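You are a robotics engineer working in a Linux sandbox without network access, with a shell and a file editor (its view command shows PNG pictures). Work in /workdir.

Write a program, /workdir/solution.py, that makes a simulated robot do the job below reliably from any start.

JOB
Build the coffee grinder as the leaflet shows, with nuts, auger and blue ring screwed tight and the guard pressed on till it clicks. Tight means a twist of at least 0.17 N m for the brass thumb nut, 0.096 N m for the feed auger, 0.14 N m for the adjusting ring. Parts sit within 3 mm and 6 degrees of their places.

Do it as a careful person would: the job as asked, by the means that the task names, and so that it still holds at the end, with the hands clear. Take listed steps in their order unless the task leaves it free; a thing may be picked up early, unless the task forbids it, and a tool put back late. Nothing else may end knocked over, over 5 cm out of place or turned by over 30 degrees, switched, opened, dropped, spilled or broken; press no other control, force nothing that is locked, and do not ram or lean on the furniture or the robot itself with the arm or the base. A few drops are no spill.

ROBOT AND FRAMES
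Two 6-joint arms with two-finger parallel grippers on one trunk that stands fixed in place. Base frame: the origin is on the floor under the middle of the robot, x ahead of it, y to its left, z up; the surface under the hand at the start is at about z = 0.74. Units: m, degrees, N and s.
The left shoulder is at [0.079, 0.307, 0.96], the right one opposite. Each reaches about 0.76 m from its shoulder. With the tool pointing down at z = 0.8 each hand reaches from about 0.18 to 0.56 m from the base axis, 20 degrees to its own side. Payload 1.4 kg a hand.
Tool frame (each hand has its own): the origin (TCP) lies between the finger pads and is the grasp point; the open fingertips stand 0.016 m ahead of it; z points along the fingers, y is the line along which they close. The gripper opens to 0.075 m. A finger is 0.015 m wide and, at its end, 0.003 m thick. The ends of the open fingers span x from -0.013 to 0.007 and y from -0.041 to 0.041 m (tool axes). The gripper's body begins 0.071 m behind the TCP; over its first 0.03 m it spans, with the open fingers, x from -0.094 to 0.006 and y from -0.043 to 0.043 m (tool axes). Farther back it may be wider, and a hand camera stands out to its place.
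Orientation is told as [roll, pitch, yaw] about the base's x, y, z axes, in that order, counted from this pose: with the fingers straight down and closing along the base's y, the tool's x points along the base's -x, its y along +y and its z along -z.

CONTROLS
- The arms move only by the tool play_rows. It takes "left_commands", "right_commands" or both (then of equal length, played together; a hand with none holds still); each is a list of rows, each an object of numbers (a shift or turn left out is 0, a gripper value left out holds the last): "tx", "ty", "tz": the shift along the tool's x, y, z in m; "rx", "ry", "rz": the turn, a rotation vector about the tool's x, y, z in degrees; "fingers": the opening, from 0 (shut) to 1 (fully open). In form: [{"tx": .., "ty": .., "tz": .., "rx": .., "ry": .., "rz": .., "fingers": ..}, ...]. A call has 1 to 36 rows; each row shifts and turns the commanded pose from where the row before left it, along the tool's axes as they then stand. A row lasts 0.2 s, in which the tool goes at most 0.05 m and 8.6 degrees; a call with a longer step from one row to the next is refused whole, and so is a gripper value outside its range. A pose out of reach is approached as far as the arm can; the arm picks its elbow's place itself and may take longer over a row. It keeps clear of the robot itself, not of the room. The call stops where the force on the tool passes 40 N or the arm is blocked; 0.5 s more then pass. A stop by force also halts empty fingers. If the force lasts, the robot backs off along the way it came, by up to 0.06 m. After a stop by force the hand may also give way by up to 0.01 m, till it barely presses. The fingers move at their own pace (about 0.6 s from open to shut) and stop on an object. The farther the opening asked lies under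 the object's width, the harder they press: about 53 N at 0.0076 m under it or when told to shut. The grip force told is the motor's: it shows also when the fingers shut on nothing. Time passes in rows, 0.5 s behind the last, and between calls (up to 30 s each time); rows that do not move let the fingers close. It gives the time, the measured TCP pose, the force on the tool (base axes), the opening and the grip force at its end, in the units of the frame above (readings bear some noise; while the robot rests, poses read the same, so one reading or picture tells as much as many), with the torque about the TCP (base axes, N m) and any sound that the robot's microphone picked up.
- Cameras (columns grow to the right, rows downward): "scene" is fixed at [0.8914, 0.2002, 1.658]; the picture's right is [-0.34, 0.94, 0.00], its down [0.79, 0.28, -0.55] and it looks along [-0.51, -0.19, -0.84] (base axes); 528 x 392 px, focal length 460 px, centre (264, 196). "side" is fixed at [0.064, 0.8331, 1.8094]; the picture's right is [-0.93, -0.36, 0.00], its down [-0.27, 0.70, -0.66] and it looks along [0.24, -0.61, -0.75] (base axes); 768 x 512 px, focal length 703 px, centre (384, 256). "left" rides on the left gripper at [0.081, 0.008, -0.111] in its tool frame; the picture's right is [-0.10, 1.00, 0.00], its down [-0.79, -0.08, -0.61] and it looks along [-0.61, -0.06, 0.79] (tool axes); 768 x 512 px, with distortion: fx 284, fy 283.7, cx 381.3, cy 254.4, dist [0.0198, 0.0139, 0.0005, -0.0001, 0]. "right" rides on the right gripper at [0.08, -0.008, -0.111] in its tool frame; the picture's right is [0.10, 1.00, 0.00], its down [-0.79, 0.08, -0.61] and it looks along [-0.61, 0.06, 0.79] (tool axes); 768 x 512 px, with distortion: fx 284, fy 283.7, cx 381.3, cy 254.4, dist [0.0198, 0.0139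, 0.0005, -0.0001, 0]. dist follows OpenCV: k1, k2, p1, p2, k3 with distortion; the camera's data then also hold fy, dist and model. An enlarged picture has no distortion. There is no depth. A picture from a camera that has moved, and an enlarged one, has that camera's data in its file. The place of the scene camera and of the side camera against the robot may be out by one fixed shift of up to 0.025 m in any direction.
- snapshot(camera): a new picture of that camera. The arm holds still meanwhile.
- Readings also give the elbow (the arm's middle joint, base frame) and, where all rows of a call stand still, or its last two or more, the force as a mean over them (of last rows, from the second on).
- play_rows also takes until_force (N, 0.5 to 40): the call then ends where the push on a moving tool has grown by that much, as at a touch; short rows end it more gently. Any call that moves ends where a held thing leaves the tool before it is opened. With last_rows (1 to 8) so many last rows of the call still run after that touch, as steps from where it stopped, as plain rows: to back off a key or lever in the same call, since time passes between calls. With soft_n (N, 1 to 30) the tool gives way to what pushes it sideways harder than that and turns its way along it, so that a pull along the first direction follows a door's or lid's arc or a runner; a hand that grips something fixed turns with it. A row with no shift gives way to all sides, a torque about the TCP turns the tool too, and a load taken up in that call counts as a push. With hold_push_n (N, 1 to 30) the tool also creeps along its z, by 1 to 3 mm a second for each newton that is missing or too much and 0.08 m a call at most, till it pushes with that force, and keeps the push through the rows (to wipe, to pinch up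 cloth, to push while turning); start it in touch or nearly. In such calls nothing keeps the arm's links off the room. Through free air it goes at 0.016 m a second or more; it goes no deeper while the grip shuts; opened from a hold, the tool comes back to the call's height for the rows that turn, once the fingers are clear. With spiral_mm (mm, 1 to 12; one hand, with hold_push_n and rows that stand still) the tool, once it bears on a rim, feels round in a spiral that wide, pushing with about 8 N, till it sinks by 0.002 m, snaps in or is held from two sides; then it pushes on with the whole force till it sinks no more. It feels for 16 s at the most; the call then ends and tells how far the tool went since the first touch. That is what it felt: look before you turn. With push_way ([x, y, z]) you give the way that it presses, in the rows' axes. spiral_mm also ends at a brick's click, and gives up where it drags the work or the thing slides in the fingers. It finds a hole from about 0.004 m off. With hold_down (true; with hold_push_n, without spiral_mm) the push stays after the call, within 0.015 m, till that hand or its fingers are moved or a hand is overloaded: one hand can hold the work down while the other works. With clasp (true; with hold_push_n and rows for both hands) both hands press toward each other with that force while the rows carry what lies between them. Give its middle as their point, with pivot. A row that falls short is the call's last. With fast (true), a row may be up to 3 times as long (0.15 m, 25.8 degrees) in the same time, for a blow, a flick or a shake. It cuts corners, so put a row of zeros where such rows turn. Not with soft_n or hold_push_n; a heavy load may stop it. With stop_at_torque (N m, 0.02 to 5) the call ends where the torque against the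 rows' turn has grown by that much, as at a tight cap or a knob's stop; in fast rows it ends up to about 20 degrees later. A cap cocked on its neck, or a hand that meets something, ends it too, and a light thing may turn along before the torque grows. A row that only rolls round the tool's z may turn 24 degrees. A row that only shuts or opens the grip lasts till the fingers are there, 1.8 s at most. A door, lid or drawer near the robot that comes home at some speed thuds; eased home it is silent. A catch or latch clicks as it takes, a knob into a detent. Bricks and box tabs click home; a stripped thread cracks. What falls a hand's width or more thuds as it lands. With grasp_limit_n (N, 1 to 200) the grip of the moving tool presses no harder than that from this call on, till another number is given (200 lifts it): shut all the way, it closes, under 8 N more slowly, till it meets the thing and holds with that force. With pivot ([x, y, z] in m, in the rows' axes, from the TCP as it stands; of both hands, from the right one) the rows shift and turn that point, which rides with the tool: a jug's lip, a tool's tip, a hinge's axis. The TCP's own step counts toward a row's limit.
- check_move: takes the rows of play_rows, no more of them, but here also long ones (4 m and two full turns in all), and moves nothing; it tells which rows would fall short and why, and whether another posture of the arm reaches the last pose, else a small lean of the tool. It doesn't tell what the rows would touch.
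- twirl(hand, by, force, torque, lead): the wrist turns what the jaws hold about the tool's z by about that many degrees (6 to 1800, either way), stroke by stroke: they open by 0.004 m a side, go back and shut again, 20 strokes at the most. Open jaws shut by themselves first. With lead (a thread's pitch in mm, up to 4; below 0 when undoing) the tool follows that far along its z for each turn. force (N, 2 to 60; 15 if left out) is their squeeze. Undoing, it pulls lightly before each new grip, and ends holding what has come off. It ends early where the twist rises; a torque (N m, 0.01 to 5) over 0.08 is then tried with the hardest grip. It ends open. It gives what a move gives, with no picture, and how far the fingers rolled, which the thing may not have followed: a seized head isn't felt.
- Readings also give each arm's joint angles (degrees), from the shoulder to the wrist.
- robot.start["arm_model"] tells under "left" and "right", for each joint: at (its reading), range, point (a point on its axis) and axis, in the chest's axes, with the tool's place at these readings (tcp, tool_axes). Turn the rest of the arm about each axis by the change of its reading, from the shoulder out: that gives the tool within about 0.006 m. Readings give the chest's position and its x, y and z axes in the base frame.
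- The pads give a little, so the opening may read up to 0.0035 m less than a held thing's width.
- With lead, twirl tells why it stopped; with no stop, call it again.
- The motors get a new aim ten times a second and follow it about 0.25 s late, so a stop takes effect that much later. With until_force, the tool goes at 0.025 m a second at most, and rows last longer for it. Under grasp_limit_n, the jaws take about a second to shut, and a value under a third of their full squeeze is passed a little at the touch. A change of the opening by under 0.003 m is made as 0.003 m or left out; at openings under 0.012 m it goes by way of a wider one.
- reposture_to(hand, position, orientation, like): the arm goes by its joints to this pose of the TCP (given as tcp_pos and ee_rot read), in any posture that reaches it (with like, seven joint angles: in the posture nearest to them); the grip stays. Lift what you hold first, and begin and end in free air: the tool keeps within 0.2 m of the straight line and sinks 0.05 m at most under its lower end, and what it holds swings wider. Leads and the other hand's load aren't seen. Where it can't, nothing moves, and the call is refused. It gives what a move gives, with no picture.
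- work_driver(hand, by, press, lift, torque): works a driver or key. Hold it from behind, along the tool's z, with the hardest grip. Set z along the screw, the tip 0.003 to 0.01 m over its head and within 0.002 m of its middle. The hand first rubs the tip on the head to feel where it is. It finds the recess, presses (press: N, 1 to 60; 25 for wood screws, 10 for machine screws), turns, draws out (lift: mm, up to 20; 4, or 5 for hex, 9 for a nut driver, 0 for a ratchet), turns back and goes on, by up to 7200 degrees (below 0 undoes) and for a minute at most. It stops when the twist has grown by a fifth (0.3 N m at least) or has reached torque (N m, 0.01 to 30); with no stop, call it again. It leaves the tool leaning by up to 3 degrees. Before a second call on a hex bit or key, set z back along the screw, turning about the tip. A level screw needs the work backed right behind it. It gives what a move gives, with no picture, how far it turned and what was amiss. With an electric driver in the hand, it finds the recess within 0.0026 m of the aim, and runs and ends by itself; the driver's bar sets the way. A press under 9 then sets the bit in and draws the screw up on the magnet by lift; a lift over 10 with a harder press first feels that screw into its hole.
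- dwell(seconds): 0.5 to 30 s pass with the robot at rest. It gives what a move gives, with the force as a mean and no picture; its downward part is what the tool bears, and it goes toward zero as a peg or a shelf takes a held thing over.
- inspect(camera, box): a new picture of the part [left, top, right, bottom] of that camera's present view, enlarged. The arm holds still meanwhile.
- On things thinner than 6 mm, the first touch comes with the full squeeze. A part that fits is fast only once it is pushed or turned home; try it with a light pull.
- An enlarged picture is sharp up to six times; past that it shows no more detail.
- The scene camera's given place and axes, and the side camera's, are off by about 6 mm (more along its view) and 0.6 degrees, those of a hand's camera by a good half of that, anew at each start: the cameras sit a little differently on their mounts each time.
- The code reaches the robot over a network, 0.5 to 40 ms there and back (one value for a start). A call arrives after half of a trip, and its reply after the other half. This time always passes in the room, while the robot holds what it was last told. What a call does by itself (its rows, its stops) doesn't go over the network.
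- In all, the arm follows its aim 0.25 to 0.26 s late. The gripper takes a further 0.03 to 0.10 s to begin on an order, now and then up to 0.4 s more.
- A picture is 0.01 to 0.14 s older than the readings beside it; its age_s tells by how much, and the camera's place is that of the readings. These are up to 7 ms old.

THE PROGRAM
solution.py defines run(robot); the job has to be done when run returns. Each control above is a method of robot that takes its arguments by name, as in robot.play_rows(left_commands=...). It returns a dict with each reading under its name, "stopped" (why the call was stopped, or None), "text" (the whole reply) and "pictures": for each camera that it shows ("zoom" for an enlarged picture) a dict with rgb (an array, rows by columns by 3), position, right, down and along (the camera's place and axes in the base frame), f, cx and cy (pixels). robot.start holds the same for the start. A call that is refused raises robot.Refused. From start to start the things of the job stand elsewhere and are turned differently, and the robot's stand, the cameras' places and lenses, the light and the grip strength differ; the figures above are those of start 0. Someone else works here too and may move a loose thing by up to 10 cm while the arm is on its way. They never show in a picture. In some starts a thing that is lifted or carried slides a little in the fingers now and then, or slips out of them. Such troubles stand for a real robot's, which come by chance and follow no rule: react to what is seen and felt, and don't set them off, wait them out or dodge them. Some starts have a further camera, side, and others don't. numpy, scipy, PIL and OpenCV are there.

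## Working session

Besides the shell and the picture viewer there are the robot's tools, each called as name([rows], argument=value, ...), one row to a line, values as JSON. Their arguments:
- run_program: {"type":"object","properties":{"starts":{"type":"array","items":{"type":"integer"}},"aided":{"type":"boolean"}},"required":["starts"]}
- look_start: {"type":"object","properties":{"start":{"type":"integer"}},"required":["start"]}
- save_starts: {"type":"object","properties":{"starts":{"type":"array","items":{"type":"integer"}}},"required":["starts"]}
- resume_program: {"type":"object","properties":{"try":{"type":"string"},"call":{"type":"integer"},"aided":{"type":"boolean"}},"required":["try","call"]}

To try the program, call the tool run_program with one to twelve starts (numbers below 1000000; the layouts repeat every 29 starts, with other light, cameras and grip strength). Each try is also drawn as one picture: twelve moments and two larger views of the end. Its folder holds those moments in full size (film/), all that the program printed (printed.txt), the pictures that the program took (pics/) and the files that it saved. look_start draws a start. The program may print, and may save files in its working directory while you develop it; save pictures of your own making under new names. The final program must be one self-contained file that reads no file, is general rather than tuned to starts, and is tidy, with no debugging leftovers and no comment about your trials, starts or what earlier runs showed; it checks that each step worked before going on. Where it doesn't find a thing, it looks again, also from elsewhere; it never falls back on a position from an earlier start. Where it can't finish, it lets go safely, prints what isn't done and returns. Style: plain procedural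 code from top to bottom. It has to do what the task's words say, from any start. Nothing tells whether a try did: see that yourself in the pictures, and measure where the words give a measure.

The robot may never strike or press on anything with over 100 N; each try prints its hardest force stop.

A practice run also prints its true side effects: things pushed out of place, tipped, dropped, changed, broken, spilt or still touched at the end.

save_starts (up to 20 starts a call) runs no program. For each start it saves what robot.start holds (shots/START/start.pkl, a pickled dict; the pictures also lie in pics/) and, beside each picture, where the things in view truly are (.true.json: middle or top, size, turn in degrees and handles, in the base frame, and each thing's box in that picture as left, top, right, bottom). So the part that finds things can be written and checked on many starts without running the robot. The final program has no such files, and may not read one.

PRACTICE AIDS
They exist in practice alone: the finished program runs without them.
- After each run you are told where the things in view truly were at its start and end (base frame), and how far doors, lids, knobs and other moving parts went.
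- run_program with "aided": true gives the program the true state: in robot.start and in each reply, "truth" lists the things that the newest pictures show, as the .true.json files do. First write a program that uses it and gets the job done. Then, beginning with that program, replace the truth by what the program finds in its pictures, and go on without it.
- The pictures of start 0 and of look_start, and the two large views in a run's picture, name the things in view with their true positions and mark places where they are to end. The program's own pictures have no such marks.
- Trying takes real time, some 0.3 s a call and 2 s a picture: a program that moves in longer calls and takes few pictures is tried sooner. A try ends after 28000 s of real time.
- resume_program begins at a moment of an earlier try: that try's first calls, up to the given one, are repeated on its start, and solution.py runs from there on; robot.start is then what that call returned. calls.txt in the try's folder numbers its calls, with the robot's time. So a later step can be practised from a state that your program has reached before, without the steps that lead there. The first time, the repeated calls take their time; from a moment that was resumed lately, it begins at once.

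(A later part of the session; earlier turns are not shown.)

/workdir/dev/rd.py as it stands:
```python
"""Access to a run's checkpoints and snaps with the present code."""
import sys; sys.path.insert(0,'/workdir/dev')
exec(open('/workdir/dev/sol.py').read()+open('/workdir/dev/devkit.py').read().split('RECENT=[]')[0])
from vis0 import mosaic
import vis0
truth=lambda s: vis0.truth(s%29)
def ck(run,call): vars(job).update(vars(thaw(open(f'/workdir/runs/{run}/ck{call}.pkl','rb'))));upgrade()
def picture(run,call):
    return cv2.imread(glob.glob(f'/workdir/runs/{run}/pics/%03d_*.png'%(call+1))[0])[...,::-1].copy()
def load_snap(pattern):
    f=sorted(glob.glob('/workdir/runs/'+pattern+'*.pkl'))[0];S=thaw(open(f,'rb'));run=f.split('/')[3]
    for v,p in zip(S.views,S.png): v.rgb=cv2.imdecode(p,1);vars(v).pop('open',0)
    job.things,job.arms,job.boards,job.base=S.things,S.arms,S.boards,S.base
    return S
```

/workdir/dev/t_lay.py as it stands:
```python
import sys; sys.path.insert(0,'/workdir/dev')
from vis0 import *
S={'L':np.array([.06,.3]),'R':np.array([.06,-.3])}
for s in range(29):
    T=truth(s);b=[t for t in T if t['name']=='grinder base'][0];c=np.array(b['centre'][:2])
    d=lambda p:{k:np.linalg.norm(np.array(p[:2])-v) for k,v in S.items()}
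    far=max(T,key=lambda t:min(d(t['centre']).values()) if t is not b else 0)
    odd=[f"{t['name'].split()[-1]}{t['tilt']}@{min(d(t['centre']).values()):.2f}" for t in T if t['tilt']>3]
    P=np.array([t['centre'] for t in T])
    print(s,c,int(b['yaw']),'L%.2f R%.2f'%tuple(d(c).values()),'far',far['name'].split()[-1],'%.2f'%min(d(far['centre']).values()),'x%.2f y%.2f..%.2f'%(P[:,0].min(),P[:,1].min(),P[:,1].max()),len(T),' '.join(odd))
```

View /workdir/pics/v.png

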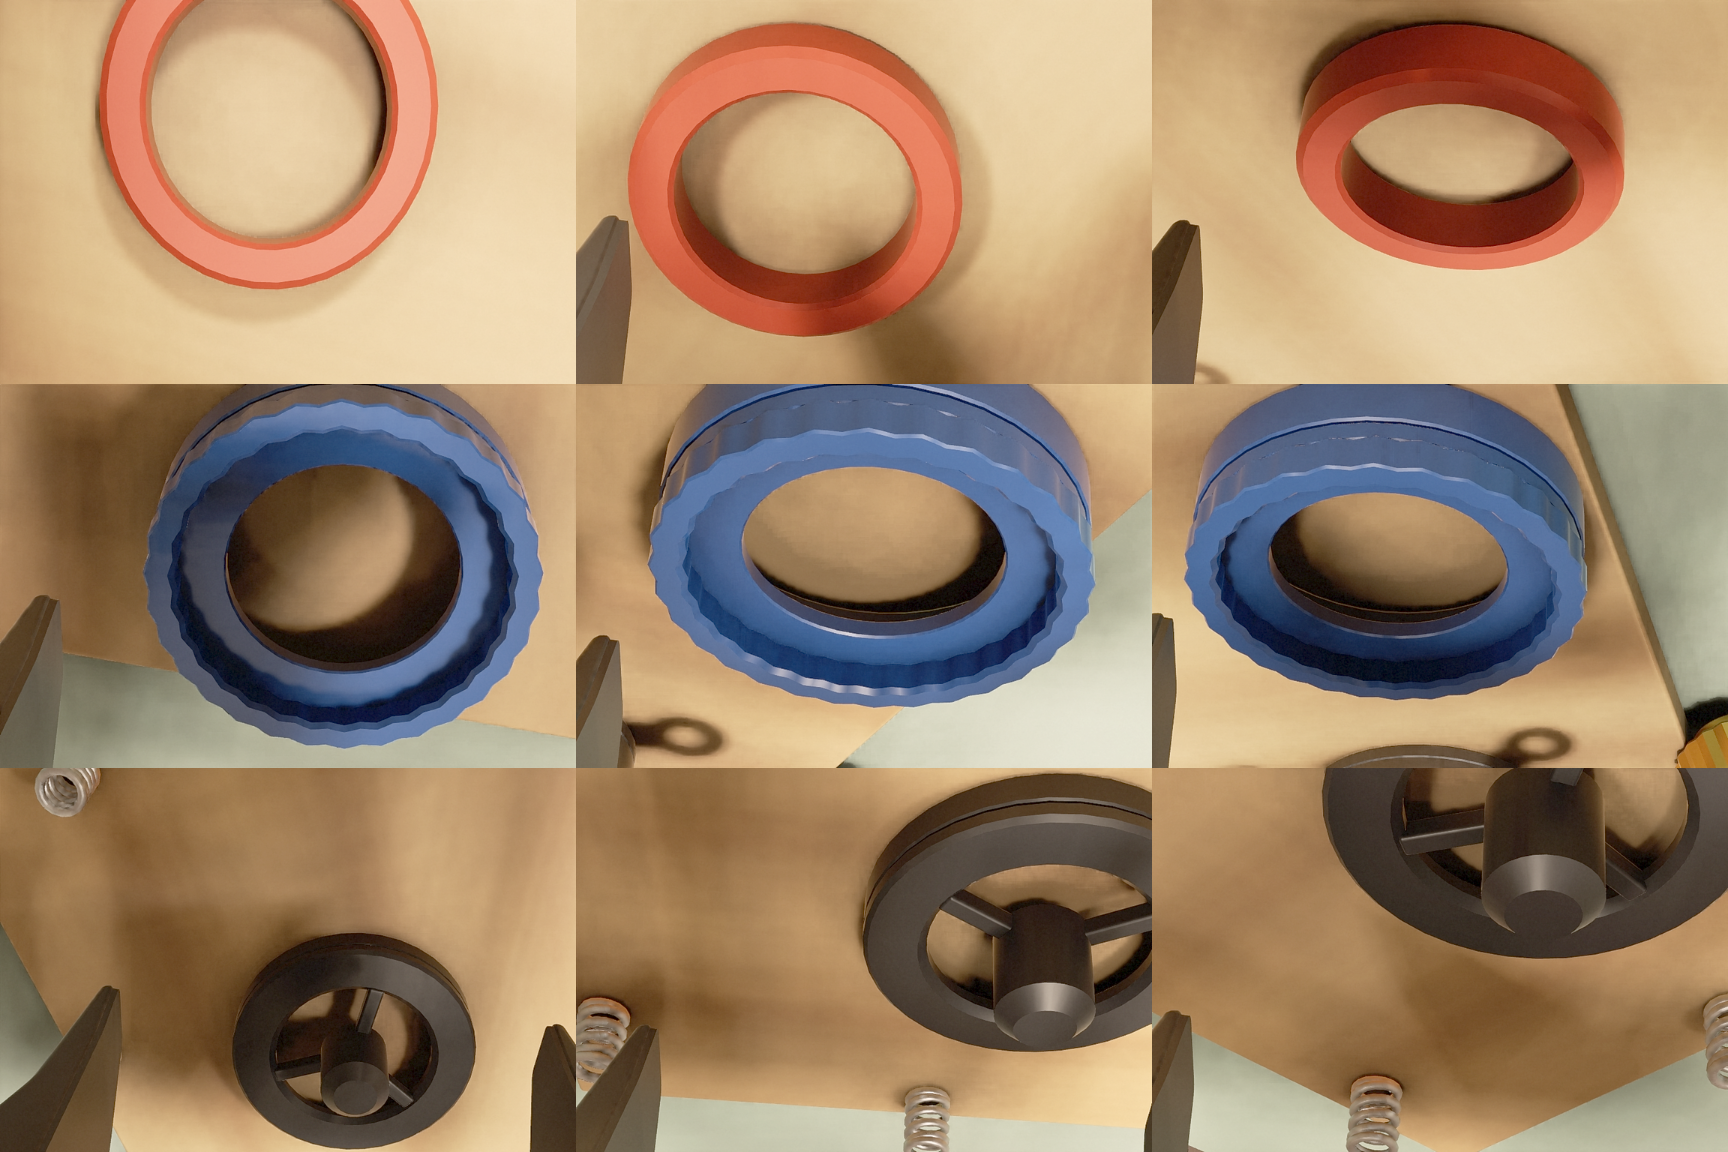

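```bash
cd /workdir; python3 dev/t_lay.py; cat dev/t_d4.py dev/mock.py dev/t_st.py; cat dev/surveys.py | head -40
```

```text
0 [0.524 0.005] -103 L0.55 R0.56 far spring 0.52 x0.28 y-0.42..0.43 16 gear12@0.32 auger90@0.45
1 [0.568 0.041] 82 L0.57 R0.61 far spring 0.62 x0.41 y-0.33..0.47 16 burr18@0.55 nut7@0.39 auger90@0.38
2 [ 0.605 -0.014] 15 L0.63 R0.62 far spring 0.62 x0.38 y-0.41..0.38 16 gear12@0.42 burr19@0.57 nut46@0.46
3 [ 0.51  -0.004] -134 L0.54 R0.54 far nut 0.57 x0.34 y-0.41..0.40 16 spring90@0.30 spring90@0.31
4 [0.5   0.062] -5 L0.50 R0.57 far carrier 0.55 x0.33 y-0.35..0.44 16 spring90@0.27
5 [0.483 0.006] -101 L0.52 R0.52 far spring 0.56 x0.35 y-0.40..0.41 16 
6 [0.637 0.057] -175 L0.63 R0.68 far carrier 0.60 x0.39 y-0.37..0.47 16 burr18@0.38 nut16@0.33 auger90@0.38
7 [0.51  0.004] -91 L0.54 R0.54 far carrier 0.54 x0.34 y-0.39..0.42 16 nut52@0.28
8 [0.452 0.056] -1 L0.46 R0.53 far carrier 0.50 x0.29 y-0.34..0.45 16 gear14@0.33 auger90@0.24
9 [0.511 0.036] -9 L0.52 R0.56 far spring 0.61 x0.33 y-0.33..0.42 16 burr19@0.46 nut51@0.32
10 [ 0.619 -0.02 ] 173 L0.64 R0.63 far spring 0.62 x0.39 y-0.38..0.32 16 nut48@0.35
11 [0.565 0.043] 24 L0.57 R0.61 far spring 0.57 x0.37 y-0.33..0.47 16 burr20@0.35
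12 [ 0.612 -0.039] -16 L0.65 R0.61 far chamber 0.62 x0.43 y-0.44..0.33 16 gear15@0.42 nut41@0.39
13 [0.464 0.116] 178 L0.44 R0.58 far carrier 0.54 x0.28 y-0.22..0.52 16 gear15@0.29 spring90@0.40 nut90@0.29 nut43@0.37
14 [0.52  0.092] 173 L0.50 R0.60 far spring 0.60 x0.34 y-0.28..0.53 16 burr18@0.29 auger90@0.53
15 [0.556 0.096] -96 L0.54 R0.63 far carrier 0.60 x0.38 y-0.23..0.51 16 burr17@0.38 nut4@0.36
16 [0.528 0.102] -80 L0.51 R0.62 far burr 0.57 x0.33 y-0.30..0.51 16 burr27@0.57 nut17@0.38 nut90@0.34
17 [ 0.545 -0.048] -91 L0.60 R0.55 far spring 0.65 x0.39 y-0.44..0.30 16 nut16@0.33
18 [ 0.603 -0.03 ] -170 L0.64 R0.61 far carrier 0.59 x0.39 y-0.43..0.34 16 nut58@0.35
19 [0.499 0.118] -13 L0.48 R0.61 far carrier 0.56 x0.34 y-0.30..0.52 16 spring90@0.45
20 [0.515 0.063] -18 L0.51 R0.58 far spring 0.52 x0.28 y-0.35..0.46 16 burr18@0.24 nut16@0.51
21 [0.546 0.041] 2 L0.55 R0.59 far carrier 0.60 x0.38 y-0.37..0.43 16 burr20@0.45 nut51@0.33 nut90@0.47 auger90@0.35
22 [0.578 0.044] -6 L0.58 R0.62 far nut 0.67 x0.43 y-0.35..0.47 16 gear15@0.41 burr18@0.38 spring90@0.41
23 [0.434 0.003] -9 L0.48 R0.48 far chamber 0.49 x0.28 y-0.42..0.39 16 
24 [0.519 0.005] 65 L0.55 R0.55 far auger 0.51 x0.28 y-0.37..0.35 16 burr17@0.23
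25 [0.491 0.156] -81 L0.45 R0.63 far spring 0.54 x0.29 y-0.27..0.50 16 
26 [ 0.443 -0.005] -165 L0.49 R0.48 far carrier 0.49 x0.29 y-0.39..0.41 16 burr24@0.26
27 [0.516 0.045] -51 L0.52 R0.57 far nut 0.57 x0.35 y-0.33..0.47 16 gear14@0.30
28 [0.494 0.11 ] -99 L0.47 R0.60 far carrier 0.52 x0.30 y-0.32..0.53 16 nut51@0.36 auger90@0.34
from t_d3 import *
def report(s,tag):
    T=truth(s);A=[];B=[];out=[]
    tp={id(t):(carried(true_pose(t),K[t['name']].middle)) for t in T}
    for it in job.things:
        c=[t for t in T if t['name']==it.kind.name]
        if c: t=min(c,key=lambda t:norm(tp[id(t)]-centre_of(it)));A.append(centre_of(it));B.append(tp[id(t)]);out.append((it,t))
    A=np.array(A);B=np.array(B);w=np.ones(len(A))
    for _ in range(6):
        ma=w@A/w.sum();mb=w@B/w.sum();a=(A-ma)[:,:2];b=(B-mb)[:,:2];th=np.arctan2(w@(b[:,0]*a[:,1]-b[:,1]*a[:,0]),w@(a*b).sum(1))
        E=A-((B-mb)@turn(UP*th).T+[*ma[:2],mb[2]]);w=1/(1+(np.linalg.norm(E[:,:2],axis=1)/0.002)**2)**2
    print(s,tag,len(job.things),' '.join('%s%s:%.0f,%.0f,%.0f%s'%(it.kind.name.split()[-1][:4],'(%.2f)'%it.rating if hasattr(it,'rating') else '',*(e/MM),'' if abs(slant(it.pose)/DEG-t['tilt'])<8 else '!t%d/%d'%(slant(it.pose)/DEG,t['tilt'])) for (it,t),e in zip(out,E)))
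    return E
if __name__=='__main__':
  for s in map(int,sys.argv[1:]):
    V,pairs=get(s);map_ground(V);P,T=aligned(s,V);job.base=thing(BASE,P);t=time.time()
    job.things=[job.base];find_parts(V,(CHAMBER,GUARD,CARRIER,RING,GASKET,PADDLE,GEAR,BURR));report(s,'%.0fs'%(time.time()-t));t=time.time()
    recalibrate(V,pairs);t1=time.time();find_parts(V,(NUT,CONE,WASHER,AUGER,SPRING))
    E=report(s,'%.0f %.0fs'%(t1-t,time.time()-t1));print('   median abs',np.median(np.abs(E),0)/MM,*[(a.offset/DEG,turn_vector(a.stand[:3,:3])/DEG) for a in job.arms])
"""Layouts from truth with an ideal robot model, for planning tests."""
from t_d2 import *
def setup(s,base=None):
    S=pickle.load(open(f'/workdir/shots/{s%29}/start.pkl','rb'))
    job.arms=[make_arm(h,S) for h in ('right','left')];take_readings(S)
    T=truth(s);rng=np.random.default_rng(s);job.parts=[];job.clutter=[]
    for t in T:
        k=K[t['name']];P=true_pose(t)
        if t['tilt']>2:
            R=turn(UP*t['yaw']*DEG)@turn([0,t['tilt']*DEG,0]);P=frame(R,np.array(t['centre'])-R@k.middle)
        it=thing(k,P)
        if k is BASE: job.base=it
        else: job.parts.append(it)
    g=lambda k:[p for p in job.parts if p.kind is k][0].pose
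    W,Pd=g(WASHER),g(PADDLE);yaw=heading(Pd[:3,3]-W[:3,3])-np.pi/2
    c=job.base.pose[:3,3]
    job.boards=[thing(TRAY,frame(turn(UP*yaw),[*((W+Pd)[:2,3]/2+[0.02,0.06]),TABLE]))]
    R=[p.pose[:3,3] for p in job.parts if p.kind in (CARRIER,RING,GASKET,SPRING,NUT)];R=np.array(R);m=(R.min(0)+R.max(0))/2
    job.boards.append(thing(TRAY,frame(None,[job.boards[0].pose[0,3],job.boards[0].pose[1,3]-0.54,TABLE])))
    for it in job.parts:
        if it.kind not in (WASHER,PADDLE):
            it.pose[2,3]+=ground_height(centre_of(it))-carried(it.pose,it.kind.hull)[:,2].min()
    for _ in range(99):
        p=job.boards[1].pose[:3,3]+[*rng.uniform(-.11,.11,2),.008]
        if all(flat_length(centre_of(i)-p)>i.kind.radius+0.045 for i in job.parts): break
    job.parts.append(thing(GUARD,frame(None,p)));job.things=[job.base]+job.parts
def describe(P):
    if P is None: return 'NONE'
    f=lambda T:'l%d r%d y%d'%(np.arcsin(-T[2,0])/DEG,np.arcsin(T[2,1])/DEG,wrap(heading(-T[:,0])-bearing(P.arm,T[:3,3]))/DEG)
    return '%s c%.1f [%s]->[%s] stop %.0f w%.0f g%s'%(P.arm.name[0],P.cost,f(P.pick),f(P.place),P.stop/MM,P.width/MM,np.round(P.grasp[:3,3]/MM))
if __name__=='__main__':
  for s in map(int,sys.argv[1:]):
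    setup(s);print('layout',s)
    for k in LEAFLET:
        for seat,it in zip(k.seats,[p for p in job.parts if p.kind is k]):
            if len(sys.argv)>4 and k is not CHAMBER: it.pose=job.base.pose@seat;continue
            t=time.time();P=plan(it,job.base.pose@seat,k.entry);print('  %-18s tilt %3d %s %.1fs'%(k.name,slant(it.pose)/DEG,describe(P),time.time()-t));it.pose=job.base.pose@seat
from rd import *
ck('017_start28',423)
for it in loose():
  if it.kind in (SPRING,CARRIER,NUT):
    t=time.time();w=plan(it,seat_of(it.kind,0),it.kind.entry);t1=time.time();d=plan_staging(it,0,w.cost if w else np.inf)
    print(it.kind.name,mm(centre_of(it)),describe(w),'|',describe(d),d and mm(d.place[:3,3]),'%.1f %.1f'%(t1-t,time.time()-t1))
"""Old surveys re-made with the present code: get(s) -> views, pairs (job.arms set, SIFT-calibrated)"""
import sys,os; sys.path.insert(0,'/workdir/dev')
from sol import *
import sol,glob,time
from vis0 import mosaic,pickle
import vis0
truth=lambda s: vis0.truth(s%29)
np.set_printoptions(precision=2,suppress=True,linewidth=170)
os.makedirs('/workdir/dev/cache',exist_ok=True)
def get(s):
    f=f'/workdir/dev/cache/sv{s}.pkl'
    if not os.path.exists(f):
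        D=pickle.load(open(f'/workdir/runs/009_start{s}/log.pkl','rb'));job.arms=[Record(**a) for a in D['arms']];V=[]
        for a in job.arms:
            a.stand=np.eye(4);a.lag=np.array([LAG,LAG]);tool,a.square,_=chain(a,SQUARE);a.wrist=carried(inverse(tool),[*a.square[5,:2],a.square[4,2]])
        for d in D['log']:
            v=Record(**d);v.png=d['rgb'];v.rgb=cv2.imdecode(d['rgb'],1);v.arm=job.arms[d['name']=='left'];V.append(v)
        for a in job.arms:
            W=[v for v in V if v.arm is a];a.lens=W[0];seat_camera(a,W)
        pairs=matched_rays(V);print(s,calibrate(V,pairs),*[a.offset/DEG for a in job.arms])
        for v in V: v.rgb=None
        pickle.dump((job.arms,V,pairs),open(f,'wb'))
    job.arms,V,pairs=pickle.load(open(f,'rb'))
    for v in V: v.rgb=cv2.imdecode(v.png,1)
    return V,pairs
```

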